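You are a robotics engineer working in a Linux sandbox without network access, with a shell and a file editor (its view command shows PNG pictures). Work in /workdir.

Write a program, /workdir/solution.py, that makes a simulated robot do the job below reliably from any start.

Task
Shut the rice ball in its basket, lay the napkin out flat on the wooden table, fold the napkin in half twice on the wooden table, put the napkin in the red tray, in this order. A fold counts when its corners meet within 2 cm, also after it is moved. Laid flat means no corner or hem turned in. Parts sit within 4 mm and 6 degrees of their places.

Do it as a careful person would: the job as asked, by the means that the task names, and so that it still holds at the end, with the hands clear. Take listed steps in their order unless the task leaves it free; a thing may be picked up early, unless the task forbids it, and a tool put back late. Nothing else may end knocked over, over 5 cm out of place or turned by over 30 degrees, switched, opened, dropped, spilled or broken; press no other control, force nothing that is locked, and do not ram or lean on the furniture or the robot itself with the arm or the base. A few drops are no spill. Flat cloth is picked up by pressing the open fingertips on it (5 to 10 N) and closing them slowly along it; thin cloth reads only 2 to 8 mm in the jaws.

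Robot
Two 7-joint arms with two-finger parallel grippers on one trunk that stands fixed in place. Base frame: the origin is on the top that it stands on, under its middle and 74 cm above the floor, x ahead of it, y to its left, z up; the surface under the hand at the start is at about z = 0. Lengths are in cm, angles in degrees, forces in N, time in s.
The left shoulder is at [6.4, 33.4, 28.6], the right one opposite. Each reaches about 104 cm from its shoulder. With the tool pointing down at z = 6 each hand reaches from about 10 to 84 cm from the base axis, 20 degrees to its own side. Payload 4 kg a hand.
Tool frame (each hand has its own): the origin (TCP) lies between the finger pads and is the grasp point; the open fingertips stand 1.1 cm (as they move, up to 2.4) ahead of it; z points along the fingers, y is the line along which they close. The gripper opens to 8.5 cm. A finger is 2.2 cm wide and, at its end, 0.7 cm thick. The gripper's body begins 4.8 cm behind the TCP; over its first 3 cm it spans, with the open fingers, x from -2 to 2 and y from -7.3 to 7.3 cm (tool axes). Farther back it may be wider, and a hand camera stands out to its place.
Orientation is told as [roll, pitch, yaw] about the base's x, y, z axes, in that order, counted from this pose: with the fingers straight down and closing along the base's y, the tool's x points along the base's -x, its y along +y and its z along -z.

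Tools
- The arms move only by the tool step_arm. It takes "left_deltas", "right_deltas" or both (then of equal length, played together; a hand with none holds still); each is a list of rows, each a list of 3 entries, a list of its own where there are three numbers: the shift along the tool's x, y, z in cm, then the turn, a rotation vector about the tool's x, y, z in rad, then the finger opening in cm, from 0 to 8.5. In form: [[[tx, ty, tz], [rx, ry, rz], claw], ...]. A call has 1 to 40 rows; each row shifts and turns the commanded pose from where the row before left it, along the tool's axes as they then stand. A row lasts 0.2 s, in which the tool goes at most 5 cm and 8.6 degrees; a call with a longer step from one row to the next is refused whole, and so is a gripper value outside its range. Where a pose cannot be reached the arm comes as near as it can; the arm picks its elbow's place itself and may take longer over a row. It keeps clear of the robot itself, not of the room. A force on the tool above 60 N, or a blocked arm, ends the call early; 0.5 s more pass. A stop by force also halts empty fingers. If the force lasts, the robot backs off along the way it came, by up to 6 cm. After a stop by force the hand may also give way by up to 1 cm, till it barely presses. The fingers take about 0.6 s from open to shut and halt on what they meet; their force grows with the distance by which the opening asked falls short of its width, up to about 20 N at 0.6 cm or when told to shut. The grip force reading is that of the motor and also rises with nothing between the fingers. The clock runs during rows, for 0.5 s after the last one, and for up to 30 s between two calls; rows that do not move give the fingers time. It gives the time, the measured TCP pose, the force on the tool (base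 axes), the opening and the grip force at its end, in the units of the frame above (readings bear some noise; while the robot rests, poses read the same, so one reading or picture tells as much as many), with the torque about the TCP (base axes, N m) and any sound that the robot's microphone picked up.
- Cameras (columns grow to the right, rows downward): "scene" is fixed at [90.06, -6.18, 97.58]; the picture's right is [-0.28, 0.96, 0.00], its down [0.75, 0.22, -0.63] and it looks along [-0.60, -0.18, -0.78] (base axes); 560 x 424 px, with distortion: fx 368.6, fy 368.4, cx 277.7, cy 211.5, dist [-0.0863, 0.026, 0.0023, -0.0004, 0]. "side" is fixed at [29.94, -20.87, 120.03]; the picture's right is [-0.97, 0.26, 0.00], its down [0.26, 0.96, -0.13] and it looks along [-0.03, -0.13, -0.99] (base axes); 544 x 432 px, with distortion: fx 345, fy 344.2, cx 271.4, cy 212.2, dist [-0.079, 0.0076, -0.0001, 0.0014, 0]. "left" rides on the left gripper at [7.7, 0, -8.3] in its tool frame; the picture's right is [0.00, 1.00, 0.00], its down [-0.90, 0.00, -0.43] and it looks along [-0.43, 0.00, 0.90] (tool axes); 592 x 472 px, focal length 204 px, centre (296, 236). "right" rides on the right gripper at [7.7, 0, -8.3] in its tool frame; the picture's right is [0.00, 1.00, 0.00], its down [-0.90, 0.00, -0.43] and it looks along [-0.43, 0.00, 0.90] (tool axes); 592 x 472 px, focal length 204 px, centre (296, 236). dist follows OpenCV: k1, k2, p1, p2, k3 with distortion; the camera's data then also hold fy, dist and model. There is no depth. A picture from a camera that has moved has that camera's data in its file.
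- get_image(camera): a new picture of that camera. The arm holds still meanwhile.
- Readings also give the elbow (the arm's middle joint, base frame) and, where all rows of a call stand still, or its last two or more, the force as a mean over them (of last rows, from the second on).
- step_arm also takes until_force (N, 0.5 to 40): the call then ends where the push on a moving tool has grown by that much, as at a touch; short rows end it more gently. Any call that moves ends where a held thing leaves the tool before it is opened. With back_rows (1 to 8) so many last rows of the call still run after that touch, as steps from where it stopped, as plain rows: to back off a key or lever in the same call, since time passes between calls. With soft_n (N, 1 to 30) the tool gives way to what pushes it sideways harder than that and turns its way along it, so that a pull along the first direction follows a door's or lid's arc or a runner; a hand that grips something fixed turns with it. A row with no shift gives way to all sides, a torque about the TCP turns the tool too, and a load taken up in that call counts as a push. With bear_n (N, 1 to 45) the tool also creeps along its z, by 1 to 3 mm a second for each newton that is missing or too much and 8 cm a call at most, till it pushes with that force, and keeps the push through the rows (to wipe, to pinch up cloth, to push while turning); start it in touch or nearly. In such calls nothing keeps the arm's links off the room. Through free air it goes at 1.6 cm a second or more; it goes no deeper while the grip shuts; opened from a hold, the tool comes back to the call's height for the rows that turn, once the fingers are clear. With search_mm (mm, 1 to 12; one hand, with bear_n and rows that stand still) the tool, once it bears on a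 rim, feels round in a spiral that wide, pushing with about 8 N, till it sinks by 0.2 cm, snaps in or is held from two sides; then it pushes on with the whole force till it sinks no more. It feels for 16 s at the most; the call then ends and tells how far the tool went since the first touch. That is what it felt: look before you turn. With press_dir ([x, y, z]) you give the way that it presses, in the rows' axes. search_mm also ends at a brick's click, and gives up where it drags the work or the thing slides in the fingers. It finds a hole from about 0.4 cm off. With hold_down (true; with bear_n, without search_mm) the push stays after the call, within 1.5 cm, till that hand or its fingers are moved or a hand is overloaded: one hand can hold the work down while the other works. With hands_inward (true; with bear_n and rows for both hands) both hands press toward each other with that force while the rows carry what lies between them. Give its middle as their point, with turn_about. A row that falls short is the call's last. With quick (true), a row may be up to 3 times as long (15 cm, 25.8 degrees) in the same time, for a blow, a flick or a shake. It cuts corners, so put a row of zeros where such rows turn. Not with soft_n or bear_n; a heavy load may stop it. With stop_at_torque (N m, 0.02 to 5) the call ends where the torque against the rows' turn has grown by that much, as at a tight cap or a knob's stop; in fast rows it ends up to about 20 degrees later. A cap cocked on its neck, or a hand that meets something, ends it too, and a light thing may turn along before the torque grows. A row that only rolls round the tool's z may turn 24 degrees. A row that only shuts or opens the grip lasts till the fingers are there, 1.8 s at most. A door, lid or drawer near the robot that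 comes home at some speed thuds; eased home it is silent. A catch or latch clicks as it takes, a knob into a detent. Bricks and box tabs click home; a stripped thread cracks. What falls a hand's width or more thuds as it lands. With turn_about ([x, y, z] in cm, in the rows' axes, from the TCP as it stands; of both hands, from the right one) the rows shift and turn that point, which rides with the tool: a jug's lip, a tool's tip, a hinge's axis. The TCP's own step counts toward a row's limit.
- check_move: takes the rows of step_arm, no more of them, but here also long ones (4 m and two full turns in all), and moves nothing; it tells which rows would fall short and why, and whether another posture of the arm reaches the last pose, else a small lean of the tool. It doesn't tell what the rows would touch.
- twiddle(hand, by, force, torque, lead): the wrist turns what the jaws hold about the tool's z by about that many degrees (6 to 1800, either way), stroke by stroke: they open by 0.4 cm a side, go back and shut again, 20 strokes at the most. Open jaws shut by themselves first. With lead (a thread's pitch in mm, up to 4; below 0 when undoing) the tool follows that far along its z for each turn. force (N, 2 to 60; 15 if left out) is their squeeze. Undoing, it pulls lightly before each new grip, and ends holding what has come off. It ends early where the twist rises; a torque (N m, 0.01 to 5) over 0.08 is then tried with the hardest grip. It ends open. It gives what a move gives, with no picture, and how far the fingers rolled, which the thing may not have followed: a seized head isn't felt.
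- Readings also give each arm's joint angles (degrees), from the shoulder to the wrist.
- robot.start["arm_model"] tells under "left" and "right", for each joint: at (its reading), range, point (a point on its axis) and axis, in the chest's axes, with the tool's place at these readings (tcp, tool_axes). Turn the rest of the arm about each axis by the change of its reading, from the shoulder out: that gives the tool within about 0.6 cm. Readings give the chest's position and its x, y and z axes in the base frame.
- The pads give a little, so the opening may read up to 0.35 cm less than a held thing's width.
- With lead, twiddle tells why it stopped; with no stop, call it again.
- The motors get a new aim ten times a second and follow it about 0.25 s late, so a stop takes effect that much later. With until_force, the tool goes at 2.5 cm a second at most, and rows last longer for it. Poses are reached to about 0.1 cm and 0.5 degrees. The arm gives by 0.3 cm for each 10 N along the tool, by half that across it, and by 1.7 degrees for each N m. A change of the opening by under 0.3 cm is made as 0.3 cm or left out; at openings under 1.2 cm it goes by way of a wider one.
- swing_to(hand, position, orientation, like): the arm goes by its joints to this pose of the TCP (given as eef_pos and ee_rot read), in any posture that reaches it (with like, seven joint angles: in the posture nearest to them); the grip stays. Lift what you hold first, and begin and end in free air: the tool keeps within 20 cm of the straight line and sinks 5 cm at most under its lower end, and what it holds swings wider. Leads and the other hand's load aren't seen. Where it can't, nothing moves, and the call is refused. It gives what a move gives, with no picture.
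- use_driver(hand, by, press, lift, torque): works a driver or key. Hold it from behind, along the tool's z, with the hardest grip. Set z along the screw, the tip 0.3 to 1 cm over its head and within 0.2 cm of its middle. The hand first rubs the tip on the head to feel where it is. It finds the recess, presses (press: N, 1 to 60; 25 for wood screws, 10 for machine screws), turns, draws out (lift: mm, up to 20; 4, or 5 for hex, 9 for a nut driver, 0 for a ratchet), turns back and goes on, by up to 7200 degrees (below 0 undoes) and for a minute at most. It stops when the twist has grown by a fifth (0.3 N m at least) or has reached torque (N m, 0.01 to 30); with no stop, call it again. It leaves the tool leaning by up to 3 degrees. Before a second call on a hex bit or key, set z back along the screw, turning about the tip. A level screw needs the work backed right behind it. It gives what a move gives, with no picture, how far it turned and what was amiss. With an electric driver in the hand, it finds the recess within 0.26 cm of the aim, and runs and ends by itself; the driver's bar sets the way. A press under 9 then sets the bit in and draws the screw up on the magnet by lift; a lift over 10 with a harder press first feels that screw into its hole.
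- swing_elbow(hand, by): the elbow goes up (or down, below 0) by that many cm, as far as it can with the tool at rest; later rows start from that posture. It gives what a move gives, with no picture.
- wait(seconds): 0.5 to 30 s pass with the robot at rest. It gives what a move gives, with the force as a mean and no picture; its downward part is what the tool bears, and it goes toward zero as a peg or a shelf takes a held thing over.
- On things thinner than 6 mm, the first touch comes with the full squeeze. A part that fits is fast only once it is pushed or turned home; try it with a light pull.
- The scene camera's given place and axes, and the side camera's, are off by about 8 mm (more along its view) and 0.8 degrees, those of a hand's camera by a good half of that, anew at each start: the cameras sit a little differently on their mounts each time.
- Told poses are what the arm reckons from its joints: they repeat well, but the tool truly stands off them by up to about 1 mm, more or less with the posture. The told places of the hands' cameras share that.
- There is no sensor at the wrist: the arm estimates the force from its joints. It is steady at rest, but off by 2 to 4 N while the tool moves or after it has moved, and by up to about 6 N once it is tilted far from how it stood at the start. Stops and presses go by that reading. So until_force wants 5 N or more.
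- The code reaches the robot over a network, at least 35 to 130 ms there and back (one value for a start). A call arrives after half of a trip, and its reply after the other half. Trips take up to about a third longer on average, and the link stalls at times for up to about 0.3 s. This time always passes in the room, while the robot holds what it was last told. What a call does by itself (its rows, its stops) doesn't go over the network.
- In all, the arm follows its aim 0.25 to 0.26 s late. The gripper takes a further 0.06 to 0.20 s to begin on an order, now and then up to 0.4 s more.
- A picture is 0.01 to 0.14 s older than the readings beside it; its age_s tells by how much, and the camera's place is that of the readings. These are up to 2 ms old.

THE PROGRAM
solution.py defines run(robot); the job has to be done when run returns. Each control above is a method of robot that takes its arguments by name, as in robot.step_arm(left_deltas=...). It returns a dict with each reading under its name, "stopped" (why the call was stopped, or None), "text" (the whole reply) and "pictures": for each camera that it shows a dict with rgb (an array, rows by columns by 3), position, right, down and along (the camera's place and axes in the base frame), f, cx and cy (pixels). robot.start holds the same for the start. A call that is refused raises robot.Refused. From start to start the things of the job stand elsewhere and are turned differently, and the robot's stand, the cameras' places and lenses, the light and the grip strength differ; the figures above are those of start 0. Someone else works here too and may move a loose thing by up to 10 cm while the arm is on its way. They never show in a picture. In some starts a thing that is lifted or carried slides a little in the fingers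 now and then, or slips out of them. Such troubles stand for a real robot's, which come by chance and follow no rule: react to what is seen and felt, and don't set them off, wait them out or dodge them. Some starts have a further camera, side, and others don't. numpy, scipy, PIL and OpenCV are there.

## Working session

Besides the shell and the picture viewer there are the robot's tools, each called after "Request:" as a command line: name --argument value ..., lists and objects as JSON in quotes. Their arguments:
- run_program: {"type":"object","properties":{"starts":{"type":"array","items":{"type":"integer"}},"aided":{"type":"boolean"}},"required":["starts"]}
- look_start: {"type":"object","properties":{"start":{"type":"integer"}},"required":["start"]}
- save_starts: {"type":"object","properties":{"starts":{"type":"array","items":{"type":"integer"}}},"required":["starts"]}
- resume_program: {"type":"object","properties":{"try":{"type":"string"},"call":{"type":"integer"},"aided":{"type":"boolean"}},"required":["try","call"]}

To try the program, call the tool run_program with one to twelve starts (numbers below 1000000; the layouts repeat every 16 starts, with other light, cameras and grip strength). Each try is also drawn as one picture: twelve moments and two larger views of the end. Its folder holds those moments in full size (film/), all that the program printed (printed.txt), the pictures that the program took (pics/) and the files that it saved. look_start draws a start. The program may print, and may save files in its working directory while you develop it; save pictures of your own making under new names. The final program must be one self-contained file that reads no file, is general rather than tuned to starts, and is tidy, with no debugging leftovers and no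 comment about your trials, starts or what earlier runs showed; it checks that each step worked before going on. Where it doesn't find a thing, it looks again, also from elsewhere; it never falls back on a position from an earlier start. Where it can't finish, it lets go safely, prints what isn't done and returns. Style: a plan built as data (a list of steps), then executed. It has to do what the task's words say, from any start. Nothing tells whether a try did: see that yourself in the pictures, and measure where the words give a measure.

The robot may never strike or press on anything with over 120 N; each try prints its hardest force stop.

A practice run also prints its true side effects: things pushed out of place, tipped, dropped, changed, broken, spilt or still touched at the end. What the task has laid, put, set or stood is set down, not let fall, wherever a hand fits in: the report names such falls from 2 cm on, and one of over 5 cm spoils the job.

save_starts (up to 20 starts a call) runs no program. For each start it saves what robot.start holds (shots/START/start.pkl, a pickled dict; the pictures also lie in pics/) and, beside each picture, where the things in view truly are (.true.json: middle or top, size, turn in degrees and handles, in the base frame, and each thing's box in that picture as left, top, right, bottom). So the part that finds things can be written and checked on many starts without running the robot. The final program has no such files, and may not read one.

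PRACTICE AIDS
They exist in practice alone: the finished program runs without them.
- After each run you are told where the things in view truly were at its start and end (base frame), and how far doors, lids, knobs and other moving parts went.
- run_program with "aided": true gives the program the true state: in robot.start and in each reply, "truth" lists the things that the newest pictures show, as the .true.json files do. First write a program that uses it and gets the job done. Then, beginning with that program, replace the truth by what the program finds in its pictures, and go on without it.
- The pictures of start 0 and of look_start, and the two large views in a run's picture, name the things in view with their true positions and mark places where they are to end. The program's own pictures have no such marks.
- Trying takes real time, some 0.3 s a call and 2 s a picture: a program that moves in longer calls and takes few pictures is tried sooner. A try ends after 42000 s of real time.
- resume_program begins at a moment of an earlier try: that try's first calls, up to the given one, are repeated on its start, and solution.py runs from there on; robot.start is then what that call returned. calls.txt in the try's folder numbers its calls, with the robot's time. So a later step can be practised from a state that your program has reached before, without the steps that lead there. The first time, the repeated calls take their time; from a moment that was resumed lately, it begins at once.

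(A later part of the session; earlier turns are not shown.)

```bash
cd /workdir && cat src/50_cloth_hands.py src/90_plan.py dev/full.py dev/hooks.py
```

```text
# ---------------------------------------------------------------- handling cloth

EMPTY, CRAMMED = 0.08, 1.6      # the jaws read less with no cloth in them, and more only with something else

# The opening at the start of a pinch, how hard the fingertips bear on the cloth, and the steps in which they close.
Pinch = namedtuple("Pinch", "opening press step")
DEEP = Pinch(5.0, 9.0, 0.6)
FINE = Pinch(3.2, 13.0, 0.33)
EDGE = Pinch(4.0, 8.0, 0.4)
CORNER = Pinch(6.0, 6.0, 0.5)
STACK = Pinch(8.2, 6.0, 0.5)


def holding(rig, hands):
    return all(EMPTY < rig.gap(h) < CRAMMED for h in hands)


def hover(rig, grips, opening, height=2.5):
    return rig.travel_all({h: g.shifted(z=height) for h, g in grips.items()}, gap=opening)


def touch_down(rig, grips, opening):
    """Brings the fingertips just above the cloth; gives what each hand's force reads there."""
    shorter = 1.3 * (opening / 8.5) ** 3
    rig.sweep({h: [g.shifted(z=0.4 - shorter)] for h, g in grips.items()}, 2.5, gap=opening)
    return {h: float(np.clip(rig.force(h)[2], -2.0, 5.0)) for h in grips}


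def pinch(rig, grips, kind, drifts=None):
    """From above: presses the open fingertips down and closes them, while each hand moves by its drift.

    The jaws shut fully only when they are off the table, so it ends with a slight lift.
    """
    bias = touch_down(rig, grips, kind.opening)
    force = kind.press + float(np.mean(list(bias.values())))
    gaps = [*np.arange(kind.opening - kind.step, 1.19, -kind.step), 0.0]
    rig.fingers(grips, [kind.opening] * 5, bear_n=force)
    rig.fingers(grips, gaps, drifts, bear_n=force)
    rig.fingers(grips, [0.0], bear_n=force)
    rig.sweep({h: [rig.pose(h).shifted(z=0.5)] for h in grips}, 0.6)
    log('   PINCH', [rig.gap(h) for h in grips], 'bias', list(bias.values())); nap('pinched')  #DEV
    return holding(rig, grips)


def stroke(rig, spots, shift):
    """Presses the fingertips lightly on the cloth and draws it along the table, the hands parting a little."""
    apart = 0.4 * unit(spots["left"] - spots["right"])
    shifts, grips = {"left": shift + apart, "right": shift - apart}, {}
    for hand, spot in spots.items():
        yaw = rig.pick_yaw(hand, spot, 0.0)
        lean = max((rig.reachable(hand, at, 0.0, yaw).lean for at in (spot, spot + shift)), key=np.linalg.norm)
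        grips[hand] = tip_pose(spot, 0.0, yaw, lean)
    hover(rig, grips, 2.0)
    force = 4.0 + float(np.mean(list(touch_down(rig, grips, 2.0).values())))
    rig.fingers(HANDS, [2.0] * 6, bear_n=force)
    rig.play(rig.rows({h: [rig.pose(h).shifted(shifts[h])] for h in HANDS}, 1.0), bear_n=force)
    rig.rise(HANDS, 6.0)
    nap('stroked')  #DEV


def let_go(rig, hands):
    rig.fingers(hands, [2.0, 3.5, 5.0])
    rig.rise(hands)


def drop_cloth(rig):
    """Lowers whatever cloth is in the jaws to the table, lets go of it and leaves both hands in free air."""
    hands = [h for h in HANDS if rig.asked[h] < 1.0]
    high = {h: [rig.reachable(h, rig.pose(h).tips, 1.5, rig.pose(h).yaw, level=False)] for h in hands
            if holding(rig, [h]) and rig.pose(h).tips[2] > 2.5}
    if high:
        rig.sweep(high, 2.5, until_force=8.0)
    if hands:
        let_go(rig, hands)


def carry(rig, stations, speed):
    """Moves both hands as they stand; a station gives the place midway between their fingertips, and the height."""
    held = {h: rig.pose(h) for h in HANDS}
    middle = between_hands(rig)
    return rig.sweep({h: [tip_pose(at.tips[:2] + place - middle, height, at.yaw, at.lean) for place, height in stations]
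                      for h, at in held.items()}, speed)


def between_hands(rig):
    return np.mean([rig.pose(h).tips[:2] for h in HANDS], axis=0)


class Pair:
    """Both hands, with the cloth hanging from the line between them.

    The line's heading runs from the left hand to the right one. A hand keeps its angle
    to that line, unless it is given the angle that it is to take.
    """

    def __init__(self, rig, **angles):
        self.rig = rig
        self.measure()
        self.yaws = {h: rig.pose(h).yaw - self.line for h in HANDS}
        for hand, angle in angles.items():
            self.yaws[hand] += wrap(angle - self.yaws[hand], 180.0)

    def measure(self):
        a, b = (self.rig.pose(h).tips for h in HANDS)
        self.middle, self.height = (a + b)[:2] / 2, (a + b)[2] / 2
        self.line, self.width = wrap(heading(b - a) + 90.0) - 90.0, dist(a, b)

    def poses(self, middle, height, line=None, width=None):
        line, width = self.line if line is None else line, width or self.width
        return {h: self.rig.reachable(h, middle - side * toward(line) * width / 2, height, line + self.yaws[h], level=False)
                for h, side in zip(HANDS, (1, -1))}

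    def sweep(self, stations, speed, **options):
        arrived = self.rig.sweep({h: [poses[h] for poses in stations] for h in HANDS}, speed, **options)
        self.measure()
        return arrived

    def hang(self, middle, height, line, width):
        """Lifts the cloth and carries it to where it is to be laid from."""
        stations = [{h: self.rig.pose(h).shifted(z=0.12 * height) for h in HANDS}]
        for moved, risen, widened in ((0.3, 0.6, 0.5), (0.7, 0.95, 1.0), (1.0, 1.0, 1.0)):
            stations.append(self.poses(self.middle + (middle - self.middle) * moved, height * risen,
                                       self.line + (line - self.line) * moved,
                                       self.width + (width - self.width) * widened))
        arrived = self.sweep(stations, 3.5)
        for hand in HANDS:
            self.rig.raise_elbow(hand)
        nap('hung')  #DEV
        return arrived

    def tighten(self, most):
        """Draws the hands apart till the cloth is taut between them."""
        self.sweep([self.poses(self.middle, self.height, width=most)], 0.4, until_force=6.0)
        log('   TIGHT to', self.width, 'most', most, str(self.rig.state['stopped'])[:30], [self.rig.gap(h) for h in HANDS])  #DEV
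        if self.rig.state["stopped"]:
            self.width -= 1.0

    def lay(self, way, run, end=0.3, speed=3.0):
        """Brushes the hanging hem over the table and lays the rest down after it, to the line's left (1) or right."""
        ahead, top = left_of(toward(self.line)) * way, self.height
        path = ((5.0, top - 2.8), ((run + 3.5) / 2, (top + end) / 2 - 0.3), (run - 1.5, end + 2.2), (run, end))
        arrived = self.sweep([self.poses(self.middle + ahead * gone, height) for gone, height in path], speed)
        nap('laid')  #DEV
        return arrived


# ---------------------------------------------------------------- the plan

# A step's act tells whether it was seen to work. If not, the plan goes back to the step named
# as back, or tries the same one again, as long as tries are left.
Step = namedtuple("Step", "name act tries back", defaults=[None])

LAY_OUT = "lay the napkin out flat"
PLAN = [
    Step("find the table's edges and the tray", look_about, 2),
    Step("put the rice ball in the basket", put_ball_in_basket, 6),
    Step("put the lid on the basket", shut_basket, 6),
    Step("slide the tray aside", make_room, 2),
    Step(LAY_OUT, lay_out, 12),
    Step("fold the napkin in half", fold_once, 3, LAY_OUT),
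    Step("fold the napkin in half again", fold_again, 3, LAY_OUT),
    Step("gather the corners", gather_corners, 3),
    Step("bring the tray", bring_tray, 3),
    Step("put the napkin in the tray", put_in_tray, 3),
    Step("slide the tray back", return_tray, 2),
]


def withdraw(job):
    """Sets down whatever is held, returns the tray and takes both hands clear."""
    rig = job.rig
    if rig.gap("right") > max(1.5, rig.asked["right"] + 0.05):
        set_down(rig, "right")
    drop_cloth(rig)
    return_tray(job)


def run(robot):
    robot = Spy(robot); log('LAYOUT', layout() if 'rice basket' in TRUTH else None); setup()  #DEV
    job, names = Job(robot), [step.name for step in PLAN]
    left, index = [step.tries for step in PLAN], 0
    try:
        while index < len(PLAN):
            step = PLAN[index]
            if not left[index]:
                raise Failed("no try is left")
            left[index] -= 1
            worked = step.act(job)
            log('STEP', step.act.__name__, worked, 't=%.0f' % job.rig.state['time_s'], 'call', robot.n); worked = verdict(job, step, worked)  #DEV
            index = index + 1 if worked else names.index(step.back or step.name)
        print("Done.")
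    except (Failed, robot.Refused) as trouble:
        print("Not done (%s): %s." % (trouble, "; ".join(names[index:])))
        log('FAILED', trouble)  #DEV
        try:
            withdraw(job)
        except (Failed, robot.Refused) as trouble:
            print("The tray is not back in its place (%s)." % trouble)
    job.rig.travel_all({hand: job.rest_pose(hand) for hand in HANDS})
    log('END', 't=%.0f' % job.rig.state['time_s'], 'real', _time.time() - robot.t0)  #DEV
def setup():
    k=layout(); V.update(lean=(0.,2.5)[k%2],gather=k//2%2); log('   MARK V',V)
    if not V['gather']: PLAN[:]=[s for s in PLAN if s.act is not gather_corners]
def truly_flat():
    c=own(); sides=[dist(c[i,:2],c[i-1,:2]) for i in range(4)]
    log('   TRUE',np.array(sides),c[:,2],TRUTH['napkin']['lies_open'])
    return TRUTH['napkin']['lies_open']>=.96 and min(sides)>33.2 and c[:,2].max()<1.8
_lies_flat=lies_flat
def lies_flat(job):
    seen=_lies_flat(job); return truly_flat() and len(Weave(job.cloth).marks)>80
def extra_views(job):
    rig=job.rig; k=own().mean(0)[:2]; job.rest('right')
    job.picture_over('left',k,17.,225.)
    for yaw in (225.,):
        rig.travel('left',rig.look_pose('left',k-toward(yaw)*9,13.,yaw,-20.)); rig.picture('left')
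def verdict(job,step,worked):
    if step.act is lay_out and not worked and job.layings>=5: raise Failed('dev: enough layings')
    if step.act in (fold_again,gather_corners,put_in_tray) and job.cloth and job.cloth.area<450: extra_views(job); return True
    return worked


# ---- dev overlay
import time as _time, json as _json, builtins as _b
_LOG=open('log.txt','a')
def log(*a):
    _LOG.write(' '.join(str(np.round(x,1).tolist()) if isinstance(x,np.ndarray) else ('%.2f'%x if isinstance(x,float) else str(x)) for x in a).replace(', ',',')+'\n'); _LOG.flush()
TRUTH={}
class Spy:
    def __init__(s,r):
        s.r=r; s.Refused=r.Refused; s.start=s.last=r.start; s.n=0; s.t0=_time.time(); s.keep(r.start)
    def keep(s,o):
        for x in o.get('truth') or []: TRUTH[x['name']]=x
    def __getattr__(s,name):
        f=getattr(s.r,name)
        def call(**kw):
            s.n+=1
            try: o=f(**kw)
            except s.Refused as e:
                log('#%d'%s.n,name,'REFUSED',str(e)[:200]); raise
            s.keep(o)
            if name=='get_image':
                p=o['pictures'][kw['camera']]
                cv2.imwrite('p%03d_%s.png'%(s.n,kw['camera']),p['rgb'][...,::-1])
                _json.dump({'cam':{k:(v.tolist() if isinstance(v,np.ndarray) else v) for k,v in p.items() if k!='rgb'},'truth':TRUTH,'state':{k:v for k,v in getattr(s,'last',s.start).items() if k.startswith(('left_','right_'))}},open('p%03d_%s.json'%(s.n,kw['camera']),'w'))
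                log('#%d'%s.n,'pic',kw['camera'])
            elif name!='check_move':
                s.last=o
                hs=[h for h in HANDS if h+'_deltas' in kw or kw.get('hand')==h]
                extra=[l for l in o['text'].split('\n') if not l.startswith(('left_','right_','chest','time_s','left joints','right joints'))]
                log('#%d t=%.1f %s'%(s.n,o['time_s'],name[:5]),*['%s %s %s g%.2f/%.0f F%s el%s j7=%.0f'%(h[0].upper(),np.round(o[h+'_eef_pos'],1).tolist(),np.round(o[h+'_ee_rot']).astype(int).tolist(),o[h+'_finger_gap'],o[h+'_grasp_force'],np.round(o[h+'_force']).astype(int).tolist(),np.round(o[h+'_elbow']).astype(int).tolist(),o[h+'_joint angles'][6]) for h in hs],'!! '+' / '.join(extra)[:260] if extra else '')
            return o
        return call
def nap(tag=''):
    n=TRUTH.get('napkin')
    if n: log('   NAP',tag,n['own_corners'],n['lies_open'],'top',n['top_z'])
def own(): return np.array(TRUTH['napkin']['own_corners'],float)
LAY=[[42.8, -52.2], [45.5, -45.8], [43.6, -55.7], [45.6, -49.8], [45.1, -48.1], [50.1, -52.0], [46.8, -57.5], [46.9, -50.3], [43.1, -49.0], [47.6, -50.3], [46.6, -53.7], [43.1, -51.7], [50.1, -47.3], [44.1, -49.5], [44.6, -47.0], [50.4, -50.7]]
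def layout():
    return int(np.argmin(np.linalg.norm(np.array(LAY)-TRUTH['rice basket']['centre'][:2],axis=1)))
def mismatch(tag):
    if 'napkin' in TRUTH:
        oc=own(); log('   MISS',tag,sorted(round(dist(oc[i],oc[j]),1) for i in range(4) for j in range(i)),'top',TRUTH['napkin']['top_z'],'open',TRUTH['napkin']['lies_open'])
SHOWN=[0]
def show(cl):
    SHOWN[0]+=1; nap('v%02d'%SHOWN[0])
    if cl is not None: cv2.imwrite('v%02d.png'%SHOWN[0],draw(cl,own() if 'napkin' in TRUTH else np.zeros((0,3))))
def resumed(robot):
    robot=Spy(robot); job=Job(robot); T=TRUTH; job.rig.picture('scene'); tb=T['wooden table']['top']
    job.table=Table(tb[0]+39,tb[1]+69.5); job.tray=job.tray_home=Tray(np.array(T['red tray']['centre'][:2]),wrap(T['red tray']['yaw'],90))
    job.rig.mounts={h:np.array(m) for h,m in MOUNTS[layout()].items()}; job.places['napkin']=C()
    return job
def stack(tag):
    if 'napkin' not in TRUTH: return
    c=own(); m=np.median(c[:,:2],0)
    log('   ST',tag,'%.1f/%.1f'%(max(dist(a,b) for a in c for b in c),max(dist(a[:2],b[:2]) for a in c for b in c)),' '.join('(%.1f %.1f|%.1f)'%(*(p[:2]-m),p[2]) for p in c),'o%.2f t%.1f'%(TRUTH['napkin']['lies_open'],TRUTH['napkin']['top_z']))
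def truth_of(name): return np.array(TRUTH.get({'rice ball':'sticky rice ball','lid':'woven lid','basket':'rice basket'}[name],{}).get('centre',[0,0])[:2])
def C(): return np.array(TRUTH['napkin']['centre'][:2])
```

```bash
cd /workdir && cat src/60_job.py src/70_flatten.py src/35_cloth_view.py src/36_weave_view.py
```

```text
# ---------------------------------------------------------------- looking about

class Job:
    """The robot, and what it has found out about the things on the table."""

    def __init__(self, robot):
        self.rig = Rig(robot)
        self.table = self.tray = self.tray_home = self.cloth = None
        self.places = {}
        self.layings = 0

    def picture_over(self, hand, xy, height, yaw=None, lean=5.0):
        self.rig.travel(hand, self.rig.look_pose(hand, xy, height, yaw, lean))
        return self.rig.picture(hand)

    def rest_pose(self, hand):
        """A place at the hand's own side, out of the other's way and view."""
        xy = (37.0, 27.0 if hand == "left" else -36.0)
        return pose(xy, 24.0, self.rig.free_yaw(hand, xy))

    def rest(self, hand):
        if dist(self.rig.pose(hand).p, self.rest_pose(hand).p) > 2.0:
            self.rig.travel(hand, self.rest_pose(hand))

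    def lookouts(self):
        """Spots from above which, taken together, the right hand's camera sees the table; the nearest first."""
        front, right = self.table.front, self.table.right
        spots = [(front - 13.0, right + 26.0), (front - 38.0, right + 18.0), (front - 20.0, right + 55.0),
                 (front - 20.0, right + 88.0)]
        return sorted(np.array(spots), key=lambda spot: dist(spot, self.rig.pose("right").p[:2]))

    def cloth_in(self, picture, centre, half, z=0.1, beside_tray=True, least=60.0):
        view = TopView(picture, centre, half, z)
        allowed = self.table.holds(view.grid, 1.0)
        for arm in self.rig.arms.values():
            allowed &= np.linalg.norm(view.grid - arm.base, axis=-1) > 7.0
        if beside_tray:
            allowed &= ~self.tray.covers(view.grid, 0.7)
        cloth = Cloth.find(view, allowed, least)
        show(cloth)  #DEV
        return cloth

    def view_cloth(self, centre, height, half, z=0.1, **options):
        """Looks down on the napkin with the right hand's camera, the left hand being out of the way."""
        rig = self.rig
        above = rig.look_pose("right", centre, height, rig.free_yaw("right", centre, 90))
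        rig.travel_all({"left": self.rest_pose("left"), "right": above})
        self.cloth = self.cloth_in(rig.picture("right"), centre, half, z, **options)
        if self.cloth:
            self.places["napkin"] = self.cloth.middle
        return self.cloth

    def cloth_below(self, hand, z=0.1):
        """The part of the napkin around the place that the hand hovers over."""
        return self.cloth_in(self.rig.picture(hand), self.rig.pose(hand).tips, 11.0, z, least=12.0)

    def has_room(self, spot):
        """Whether the open jaws can be pressed on the table there."""
        return bool(self.table.holds(spot, 0.5) and spot[1] > self.table.right + 9.0 and not self.tray.covers(spot, 4.0)
                    and all(dist(spot, arm.base) > 15.0 for arm in self.rig.arms.values())
                    and dist(spot, self.places.get("basket", (np.inf, 0.0))) > 12.0)

    @property
    def tray_place(self):
        """Where the tray stands while the napkin is worked on: in front of the left arm."""
        return np.array([self.table.front - 16.5, min(27.5, self.table.left - TRAY / 2 - 2.0)])

    @property
    def work_place(self):
        """The middle of the clear part of the table, where the napkin is laid out."""
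        return np.array([self.table.front - 20.0, self.tray_place[1] - 34.5])


def calibrate(rig, hand):
    """Finds how the hand's camera sits on its mount, from two pictures that agree."""
    found, spot = [], rig.arms[hand].base + (26.0, -8.0)
    for shift, z in ((0.0, 13.0), (3.0, 15.0), (0.0, 18.0), (6.0, 17.0), (3.0, 22.0)):
        rig.travel(hand, pose(spot + (shift, 0.0), z, 90.0), gap=8.5)
        error = mount_error(rig.picture(hand), rig.pose(hand), rig.gap(hand))
        log('   CAL', hand, None if error is None else np.round(error * 10))  #DEV
        if error is not None:
            agreeing = [e for e in found if dist(e, error) < 0.15]
            if agreeing:
                rig.mounts[hand] += (agreeing[0] + error) / 2
                return
            found.append(error)
    if found:
        rig.mounts[hand] += np.median(found, axis=0)


def look_about(job):
    """Calibrates both hand cameras and finds the table's edges and the tray."""
    for hand in HANDS:
        calibrate(job.rig, hand)
    for spot, height in (((40.0, 18.0), 46.0), ((44.0, 20.0), 38.0), ((40.0, 8.0), 50.0), ((46.0, 14.0), 42.0)):
        picture = job.picture_over("left", spot, height, 180.0)
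        job.table = job.table or find_table(picture)
        job.tray = job.table and find_tray(picture, job.table, spot, 40.0)
        log('   TABLE', job.table and np.array(job.table) - TRUTH.get('wooden table', {}).get('top', [0, 0])[:2] - [39, 69.5])  #DEV
        if job.tray:
            return True
    return False


# ---------------------------------------------------------------- the tray

def look_at_tray(job):
    last = job.tray.middle
    for shift, height in (((2.0, -6.0), 38.0), ((4.0, -10.0), 46.0), ((4.0, -20.0), 46.0), ((10.0, -2.0), 46.0)):
        spot = np.maximum(np.minimum(last + shift, (50.0, job.table.left - 20.0)), (36.0, -12.0))
        tray = find_tray(job.picture_over("left", spot, height, 180.0), job.table, last, 32.0)
        log('   TRAY', tray and tray.middle, tray and tray.turn, TRUTH.get('red tray', {}).get('centre'), TRUTH.get('red tray', {}).get('yaw'))  #DEV
        if tray:
            job.tray = tray
            return tray
    raise Failed("the tray is not to be seen")


def slide_tray(job, goal, within):
    """Takes the tray by its rim and slides it along the table, till it is seen to stand at the goal."""
    rig = job.rig
    if rig.pose("right").p[1] > -34.0:
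        job.rest("right")
    for attempt in range(5):
        tray = look_at_tray(job)
        turn = wrap(goal.turn - tray.turn, 90.0)
        if dist(tray.middle, goal.middle) < within and abs(turn) < 4.0:
            return True
        if attempt < 4 and rig.travel("left", tray.rim_pose(6.5), gap=3.2, over=10.0):
            if rig.go("left", tray.rim_pose(3.4), speed=2.5, until_force=12.0):
                rig.fingers(["left"], [0.0, 0.0])
                if rig.gap("left") > 0.15:
                    job.tray_home = job.tray_home or tray
                    rig.go("left", Tray(goal.middle, tray.turn + turn).rim_pose(3.4), speed=3.0)
                    job.tray = goal
                rig.fingers(["left"], [2.5])
            rig.rise(["left"])
    return False


def make_room(job):
    return slide_tray(job, Tray(job.tray_place, 0.0), 1.5)


def return_tray(job):
    return job.tray_home is None or slide_tray(job, job.tray_home, 1.5)


# ---------------------------------------------------------------- laying the napkin out

CORNER_DEPTH = 1.3       # how far inside its tip a corner is taken
HEM_STEP = 9.0           # how far from a corner the crumpled napkin is taken by its hem


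def find_napkin(job):
    """Looks at the napkin from straight above it; it is sought all over if need be."""
    for spot in [job.places["napkin"]] + job.lookouts() if "napkin" in job.places else job.lookouts():
        for _ in range(3):
            spot = np.clip(spot, (12.0, job.table.right + 12.0), (job.table.front - 10.0, 5.0))
            cloth = job.view_cloth(spot, 46.0 if spot[1] > -45.0 else 38.0, 26.0)
            if cloth is None:
                break
            if dist(cloth.middle, spot) < 7.0:
                return cloth
            spot = cloth.middle
        if cloth:
            return cloth
    raise Failed("the napkin is not to be seen")


def take_corners(job, corners, way):
    """Squeezes each corner, given by its tip and the way into the cloth, between the fingertips.

    That draws in the hem, so each hand gives way toward the other as it closes. The hands
    are set so that they can go on to lay the cloth forward (way 1) or backward.
    """
    rig, aims = job.rig, {}
    for hand, (tip, inward) in corners.items():
        spot, yaw, side = tip + inward * CORNER_DEPTH, heading(inward), 1 if hand == "left" else -1
        if not job.has_room(spot):
            return False
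        path = [job.work_place + (ahead, side * NAPKIN / 2) for ahead in (-22.0, 22.0)]
        yaw = rig.pick_yaw(hand, spot, yaw, wrap(-side * (90.0 + 45.0 * way) - yaw), path)
        aims[hand] = rig.reachable(hand, spot, 0.0, yaw)
    for within in (1.5, 2.5):
        hover(rig, aims, CORNER.opening, 10.0)
        grips = dict(aims)
        for hand, (tip, _) in corners.items():
            cloth = job.cloth_below(hand)
            corner = cloth and cloth.corner_at(tip, within)
            log('   CORNER', hand, tip, corner and (corner.tip - tip) * 10)  #DEV
            if corner:
                grips[hand] = aims[hand].shifted(corner.tip - tip)
            elif cloth is None or np.linalg.norm(cloth.outline - tip, axis=1).min() > 2.0:
                return False
        left, right = ((grips.get(h) or rig.pose(h)).tips[:2] for h in HANDS)
        give = unit(right - left) * 0.75 * (CORNER_DEPTH + FINGER_WIDTH / 2)
        if pinch(rig, grips, CORNER, {"left": give, "right": -give}):
            return True
        let_go(rig, grips)
    return False


def lay_curtain(job, way):
    """Lets the napkin hang from the hem between the hands and lays it down, forward (way 1) or backward."""
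    pair, run = Pair(job.rig, left=-45.0 * way, right=45.0 * way), NAPKIN + 4.5
    end = job.work_place + (way * (NAPKIN / 2 - 1.0), 0.0)
    pair.hang(end - (way * run, 0.0), NAPKIN + 0.5, -90.0, min(pair.width, 28.0))
    pair.tighten(NAPKIN - 1.8)
    pair.lay(way, run)


def corner_grip(cloth, point):
    """The tip and the way into the cloth at a corner of the outline, true or not."""
    corner = cloth.corner_at(point)
    if corner:
        return corner.tip, unit(corner.u + corner.v)
    near = cloth.mask & (np.linalg.norm(cloth.view.grid - point, axis=-1) < 5.0)
    return point, unit(cloth.view.grid[near].mean(0) - point)


def lift_by_hem(job):
    """Takes the napkin by a hem, a little way from its best corner; gives whether that hem is blue, or None."""
    rig, cloth = job.rig, job.cloth
    line, choices = cloth.outline, []
    for corner in cloth.corners:
        at = np.linalg.norm(line - corner.tip, axis=1).argmin()
        for sense, hem, blue in ((1, corner.u, corner.blue[0]), (-1, corner.v, corner.blue[1])):
            middle, along = fit_line(line[(at + sense * (int(10 * HEM_STEP) + np.arange(-25, 25))) % len(line)])
            straight = (middle - corner.tip) @ hem - 2 * abs(cross(hem, middle - corner.tip)) + 5 * along @ hem
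            inward = left_of(along) * sense
            spot = middle + inward * 1.8
            if job.has_room(spot):
                choices.append((60 * corner.match + straight, spot, inward, blue))
    if not choices:
        free = [spot for spot in cloth.view.grid[cloth.depth > 1.5][::20] if job.has_room(spot)]
        if not free:
            raise Failed("the napkin lies where no hand can take it")
        choices = [(0.0, min(free, key=lambda spot: dist(spot, job.work_place)), toward(90.0), 0)]
    _, spot, inward, blue = max(choices, key=lambda choice: choice[0])
    grip = rig.reachable("right", spot, 0.0, rig.pick_yaw("right", spot, heading(inward)))
    log('   Q', spot, 'blue', blue)  #DEV
    hover(rig, {"right": grip}, DEEP.opening, 6.0)
    return blue if pinch(rig, {"right": grip}, DEEP) else None


def trail_napkin(job):
    """Lets the napkin hang from the right hand and trails it over the table; gives where its end should lie."""
    rig, held = job.rig, job.rig.pose("right")
    arm, start = rig.arms["right"], job.work_place + (-3.0, 15.0)
    arc = [arm.base + 28.0 * toward(bearing) for bearing in np.arange(arm.bearing(held.p), 10.0, 35.0)]
    places = arc or [held.p[:2]]
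    yaws = np.linspace(held.yaw, 180.0, len(places) + 1)
    rig.go("right", held.shifted(z=17.0), *[pose(p, 50.0, yaw) for p, yaw in zip(places, yaws)],
           tip_pose(start, 43.0, 180.0), speed=4.5)
    rig.raise_elbow("right")
    nap('hang')  #DEV
    end = max(start[1] - 50.0, -38.0)
    path = ((0.1, 35.0), (0.2, 31.0), (0.55, 26.0), (0.9, 14.0), (1.0, 13.0))
    rig.go("right", *[tip_pose((start[0], start[1] + share * (end - start[1])), height, 180.0) for share, height in path],
           speed=3.0)
    return np.array([start[0], end + 26.0])


def untangle(job):
    """Opens a crumpled napkin.

    Hung from a hem near one corner, its lowest point is the opposite corner. Stretched
    between the two and laid down, it shows a third corner, next to the second one.
    """
    rig = job.rig
    blue = lift_by_hem(job)
    if blue is None:
        return
    trail = trail_napkin(job)
    job.places["napkin"] = trail - (0.0, 10.0)
    cloth = job.cloth_in(job.picture_over("left", trail, 30.0, 90.0), trail, 22.0)
    if cloth is None or not holding(rig, ["right"]):
        return
    held = rig.pose("right").tips[:2]
    far = max(cloth.outline, key=lambda point: dist(point, held))
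    corner = next((c for c in cloth.corners if dist(c.tip, held) > dist(far, held) - 5.0), None)
    way = 1
    if corner and corner.blue[0] != corner.blue[1]:
        hem, other = (corner.u, corner.v) if corner.blue[0] != blue else (corner.v, corner.u)
        way = 1 if hem[0] < other[0] else -1
    log('   A', corner and corner.match, corner and corner.blue, 'way', way)  #DEV
    if not take_corners(job, {"left": corner_grip(cloth, corner.tip if corner else far)}, -way):
        return
    pair, run = Pair(rig, left=0.0), 31.0
    pair.hang(job.work_place + (-way * run / 2, 0.0), 30.0, -90.0, min(pair.width, 36.0))
    pair.tighten(42.0)
    pair.lay(way, run, 1.5)
    let_go(rig, ["right"])
    job.places["napkin"] = job.work_place
    cloth = job.cloth_in(job.picture_over("right", job.work_place - (0.0, 7.0), 38.0), job.work_place, 26.0)
    if cloth is None or not holding(rig, ["left"]):
        return
    held = rig.pose("left").tips[:2]
    free = [c for c in cloth.corners if 22.0 < dist(c.tip, held) < 37.0 and min((held - c.tip) * (way, 1)) > 10.0]
    log('   D', [(round(c.match, 2), c.blue) for c in free])  #DEV
    if free and take_corners(job, {"right": corner_grip(cloth, free[0].tip)}, -way):
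        lay_curtain(job, -way)


def best_hem(job):
    """The side of the outline whose ends look most like true corners, by the hand that is to take each end."""
    cloth, choices = job.cloth, []
    quad = cloth.quad()
    matches = [corner.match if corner else 0.2 for corner in map(cloth.corner_at, quad)]
    for i in range(4):
        for left, right in ((i, i - 1), (i - 1, i)):
            length = dist(quad[left], quad[right])
            near = min(dist(quad[k], job.rig.arms[h].base) for h, k in zip(HANDS, (left, right)))
            lengthwise = abs(unit(quad[left] - quad[right])[0])
            free = job.has_room(quad[left] * 0.96 + cloth.middle * 0.04) and job.has_room(quad[right] * 0.96 + cloth.middle * 0.04)
            if 22.0 < length < NAPKIN + 2.5 and quad[left][1] > quad[right][1] - 12.0 and free:
                worth = 2 * min(matches[left], matches[right]) + matches[left] + matches[right]
                choices.append((worth + 0.15 * min(length, NAPKIN - 0.5) - 0.3 * lengthwise + 0.005 * min(near, 30.0), left, right))
    log('   HEMS', np.array(matches) * 10, quad, choices and max(choices))  #DEV
    return dict(zip(HANDS, quad[list(max(choices)[1:])])) if choices else None


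def lay_again(job, ends):
    """Takes the napkin by the ends of a hem and lays it down anew, so that the rest is brushed out."""
    way = 1 if cross(ends["right"] - ends["left"], job.cloth.middle - ends["left"]) < 0 else -1
    if take_corners(job, {hand: corner_grip(job.cloth, end) for hand, end in ends.items()}, way):
        job.places["napkin"] = job.work_place
        lay_curtain(job, way)


def smooth(job):
    """Draws the open napkin a little way by its front or rear hem, which pulls out ridges and ripples."""
    way = -1 if job.cloth.middle[0] > job.work_place[0] - 1.5 else 1
    left, right = job.cloth.ends()[way > 0]
    ahead = left_of(unit(right - left)) * way
    spots = {"left": left + unit(right - left) * 5.0, "right": right + unit(left - right) * 5.0}
    stroke(job.rig, {hand: spot - 2.8 * ahead for hand, spot in spots.items()}, 3.0 * ahead)


def lies_flat(job):
    cloth = job.cloth
    log('   FLAT? area %.3f' % (cloth.area / NAPKIN ** 2), 'marks', len(Weave(cloth).marks), 'spread', Weave(cloth).spread_out(), TRUTH.get('napkin', {}).get('lies_open'), 'off', cloth.middle - job.work_place)  #DEV
    return cloth.area > 0.96 * NAPKIN ** 2 and Weave(cloth).spread_out()


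def lay_out(job):
    """One more attempt at opening the napkin, by the way that fits how it lies."""
    if job.cloth is None:
        find_napkin(job)
    job.layings += 1
    half_open = job.cloth.area > (0.6 if job.layings % 3 else 0.8) * NAPKIN ** 2
    ends = best_hem(job) if half_open and dist(job.cloth.middle, job.work_place) < 14.0 else None
    if ends:
        lay_again(job, ends)
    else:
        untangle(job)
    drop_cloth(job.rig)
    find_napkin(job)
    lies_flat(job)  #DEV
    for least in (0.9, 0.97):
        if job.cloth.area < least * NAPKIN ** 2 or dist(job.cloth.middle, job.work_place) > 7.0:
            break
        smooth(job)
        find_napkin(job)
        if lies_flat(job):
            return True
    return False


# ---------------------------------------------------------------- seeing the napkin

NAPKIN = 35.0            # side of the napkin
CHECK = NAPKIN / 20      # side of one of its checks

# u and v run along the two edges; match tells how well the checks fit a true corner that lies
# flat, and blue which of the two edges has a blue stripe along it.
Corner = namedtuple("Corner", "tip u v match blue")


class Cloth:
    """The napkin as one top view shows it."""

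    def __init__(self, view, mask):
        self.view, self.mask = view, mask
        self.outline = view.outline(mask)
        self.area = mask.sum() * view.step ** 2
        self.middle = view.grid[mask].mean(0)
        self.depth = view.distance_from(~mask)
        self.corners = sorted(self.find_corners(), key=lambda c: -c.match)

    @classmethod
    def find(cls, view, allowed, least):
        """The blue checks and the pale ones among them, told from the wood by their colour."""
        usable = view.seen & allowed
        lit = usable & (view.light > 45)
        if lit.sum() < 500:
            return None
        wood = np.percentile(view.warmth[lit], 85)
        blue = view.morph(usable & (view.warmth < wood - 0.95) & (view.rgb[..., 2] > 45), cv2.MORPH_OPEN, 0.2)
        if blue.sum() * view.step ** 2 < least / 5:
            return None
        away = view.distance_from(blue)
        core = view.morph(blue, cv2.MORPH_CLOSE, 2.0)
        white = np.percentile(view.warmth[core], 85)
        around = (lit & (away > 3.5) & (away < 8.0) & (abs(view.warmth - wood) < 0.3)).astype(np.float32)
        window = (int(20 / view.step),) * 2
        local = (cv2.blur(view.warmth * around, window) + 1e-3 * wood) / (cv2.blur(around, window) + 1e-3)
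        bright = view.light > 0.3 * np.percentile(view.light[core], 85)
        pale = usable & (view.warmth < (white + local) / 2) & (away < 3.2) & (bright | core)
        mask = filled_part(view.morph(pale, cv2.MORPH_OPEN, 0.2), blue)
        return cls(view, mask) if mask.sum() * view.step ** 2 > least else None

    def inside(self, places):
        """How far inside the outline the places lie."""
        return self.view.at(self.depth, places)

    def weave(self, tip, u, v, size=5.2):
        """How well the checks fit those of a corner at tip, and which edges are blue."""
        a, b = np.meshgrid(*[np.arange(0.3, size, 0.2)] * 2, indexing="ij")
        seen = -self.view.at(self.view.warmth, tip + a[..., None] * u + b[..., None] * v)
        seen = unit(seen - seen.mean())
        fits = []
        for blue in ((0, 0), (0, 1), (1, 0), (1, 1)):
            p, q = (b // CHECK + blue[0]) % 2, (a // CHECK + blue[1]) % 2
            model = 0.25 * (p + q) + 0.5 * p * q
            fits.append((float((unit(model - model.mean()) * seen).sum()), blue))
        return max(fits)

    def find_corners(self):
        line, count = self.outline, len(self.outline)
        ahead, behind = np.roll(line, -25, 0) - line, line - np.roll(line, 25, 0)
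        turn = np.degrees(np.arctan2(cross(behind, ahead), (behind * ahead).sum(1)))
        for i in np.flatnonzero((turn > 45) & (turn == maximum_filter1d(turn, 31, mode="wrap"))):
            a, u = fit_line(line[(i + np.arange(6, 50)) % count])
            b, v = fit_line(line[(i - np.arange(6, 50)) % count])
            angle = np.degrees(np.arctan2(cross(u, v), u @ v))
            if 25 < angle < 140:
                tip = a + u * cross(b - a, v) / cross(u, v)
                tip = tip if dist(tip, line[i]) < 1.0 else line[i]
                match, blue = self.weave(tip, u, v)
                yield Corner(tip, u, v, match - max(0.0, abs(angle - 90) - 28) / 100, blue)

    def quad(self):
        """The four points of the outline that span the most, anticlockwise."""
        points = self.outline[::2]
        hull = points[np.sort(cv2.convexHull(points.astype(np.float32), returnPoints=False)[:, 0])]
        across = hull[None] - hull[:, None]
        sides = cross(across[:, :, None], across[:, None, :])
        i, k = np.unravel_index(np.argmax(sides.max(2) - sides.min(2)), sides.shape[:2])
        return hull[[i, sides[i, k].argmin(), k, sides[i, k].argmax()]]

    def ends(self):
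        """The rear and the front pair of those four points, the left one of each first."""
        corners = sorted(self.quad(), key=lambda p: p[0])
        return [np.array(sorted(pair, key=lambda p: -p[1])) for pair in (corners[:2], corners[2:])]

    def corner_at(self, point, within=1.5):
        near = [c for c in self.corners if dist(c.tip, point) < within]
        return near[0] if near else None


class Weave:
    """The lattice of blue checks on the napkin's top layer; it maps the table to the cloth and back.

    Cloth coordinates are in cm, the first running roughly along x and the second along y.
    """

    def __init__(self, cloth):
        self.cloth = cloth
        view = cloth.view
        blue = (view.warmth < np.mean(np.percentile(view.warmth[cloth.mask], [10, 50]))) & cloth.mask
        _, _, stats, middles = cv2.connectedComponentsWithStats(view.morph(blue, cv2.MORPH_OPEN, 0.3).astype(np.uint8))
        size = stats[:, cv2.CC_STAT_AREA] * (view.step / CHECK) ** 2
        self.places, self.marks = self.chain(view.place(middles[(size > 0.4) & (size < 1.5)]))

    @staticmethod
    def chain(spots):
        """Numbers the spots from the middle outward, each by its step from a neighbour."""
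        steps = (spots[:, None] - spots[None]).reshape(-1, 2) @ [1.0, 1.0j]
        steps = steps[abs(abs(steps) - 2 * CHECK) < 0.5]
        if len(steps) < 8:
            return np.zeros((0, 2)), np.zeros((0, 2))
        first = toward(np.degrees(np.angle((steps ** 4).sum())) / 4)
        frame = 2 * CHECK * np.array([first, left_of(first)])
        found = {(0, 0): int(np.linalg.norm(spots - spots.mean(0), axis=1).argmin())}
        queue = [(0, 0)]
        for i, k in queue:
            for step in ((1, 0), (0, 1), (-1, 0), (0, -1)):
                cell = (i + step[0], k + step[1])
                off = np.linalg.norm(spots - spots[found[i, k]] - step @ frame, axis=1)
                if cell not in found and off.min() < 0.9 and off.argmin() not in found.values():
                    found[cell] = int(off.argmin())
                    queue.append(cell)
        return spots[list(found.values())], 2 * CHECK * np.array(list(found), float)

    @staticmethod
    def carry(points, source, target):
        """Maps points by the affine map that fits the pairs nearest to each."""
        offset = source[None] - np.atleast_2d(points)[:, None]
        far = (offset ** 2).sum(-1)
        weight = np.exp((far.min(1, keepdims=True) - far) / 18.0) + 1e-4
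        design = np.concatenate([np.ones(far.shape + (1,)), offset], -1)
        weighted = (design * weight[..., None]).transpose(0, 2, 1)
        fit = np.linalg.solve(weighted @ design + 1e-6 * np.eye(3), weighted @ target)
        return fit[:, 0].reshape(np.shape(points))

    def on_table(self, marks):
        return self.carry(marks, self.marks, self.places)

    def on_cloth(self, places):
        return self.carry(places, self.places, self.marks)

    def spread_out(self):
        """Whether all of the napkin shows: every blue check, and every corner and hem around them."""
        if len(self.marks) < 90 or not np.allclose(np.ptp(self.marks, axis=0), NAPKIN - 2 * CHECK):
            return False
        low = self.marks.min(0) - CHECK / 2
        seen = np.percentile(self.on_cloth(self.cloth.outline[::3]), [10, 90], axis=0).mean(0)
        middle = low + NAPKIN / 2 - CHECK * (seen < low + (NAPKIN - CHECK) / 2)
        reach = NAPKIN / 2 - 0.6
        hem = np.c_[np.linspace(-reach, reach, 21), np.full(21, reach)]
        border = np.vstack([hem, -hem, hem[:, ::-1], -hem[:, ::-1]])
        return bool(self.cloth.inside(self.on_table(middle + border)).min() > 0.0)

    def middle_line(self, inset):
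        """The ends of the line between two rows of checks that halves the napkin, the rear one first."""
        outline = self.on_cloth(self.cloth.outline[::3])
        across = (np.round(np.percentile(outline[:, 1], [8, 92]).mean() / CHECK - 0.5) + 0.5) * CHECK
        along = outline[abs(outline[:, 1] - across) < 2.5, 0]
        return self.on_table(np.array([[along.min() + inset, across], [along.max() - inset, across]]))


def crease_offset(picture, at, nearest):
    """The step from the jaws' middle to the border between two rows of checks.

    The checks are read on both sides of the jaws, from nearest outward, so that it
    works over the flat cloth and on a ridge that has been pinched up alike.
    """
    view = TopView(picture, at.tips, 7.0, step=0.05)
    across = unit(at.axes[:2, 1])
    strip = at.tips[:2] - np.outer(np.arange(0.0, 1.2, 0.1), toward(at.yaw))
    waves = 1.0
    for side in (1, -1):
        steps = side * (nearest + np.arange(0.025, 2 * CHECK, 0.05))
        shade = view.at(view.warmth, strip[:, None] + np.outer(steps, across)).mean(0)
        waves = waves * (shade @ np.exp(1j * np.pi * steps / CHECK))
    return across * np.angle(-waves) * CHECK / (2 * np.pi)
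```

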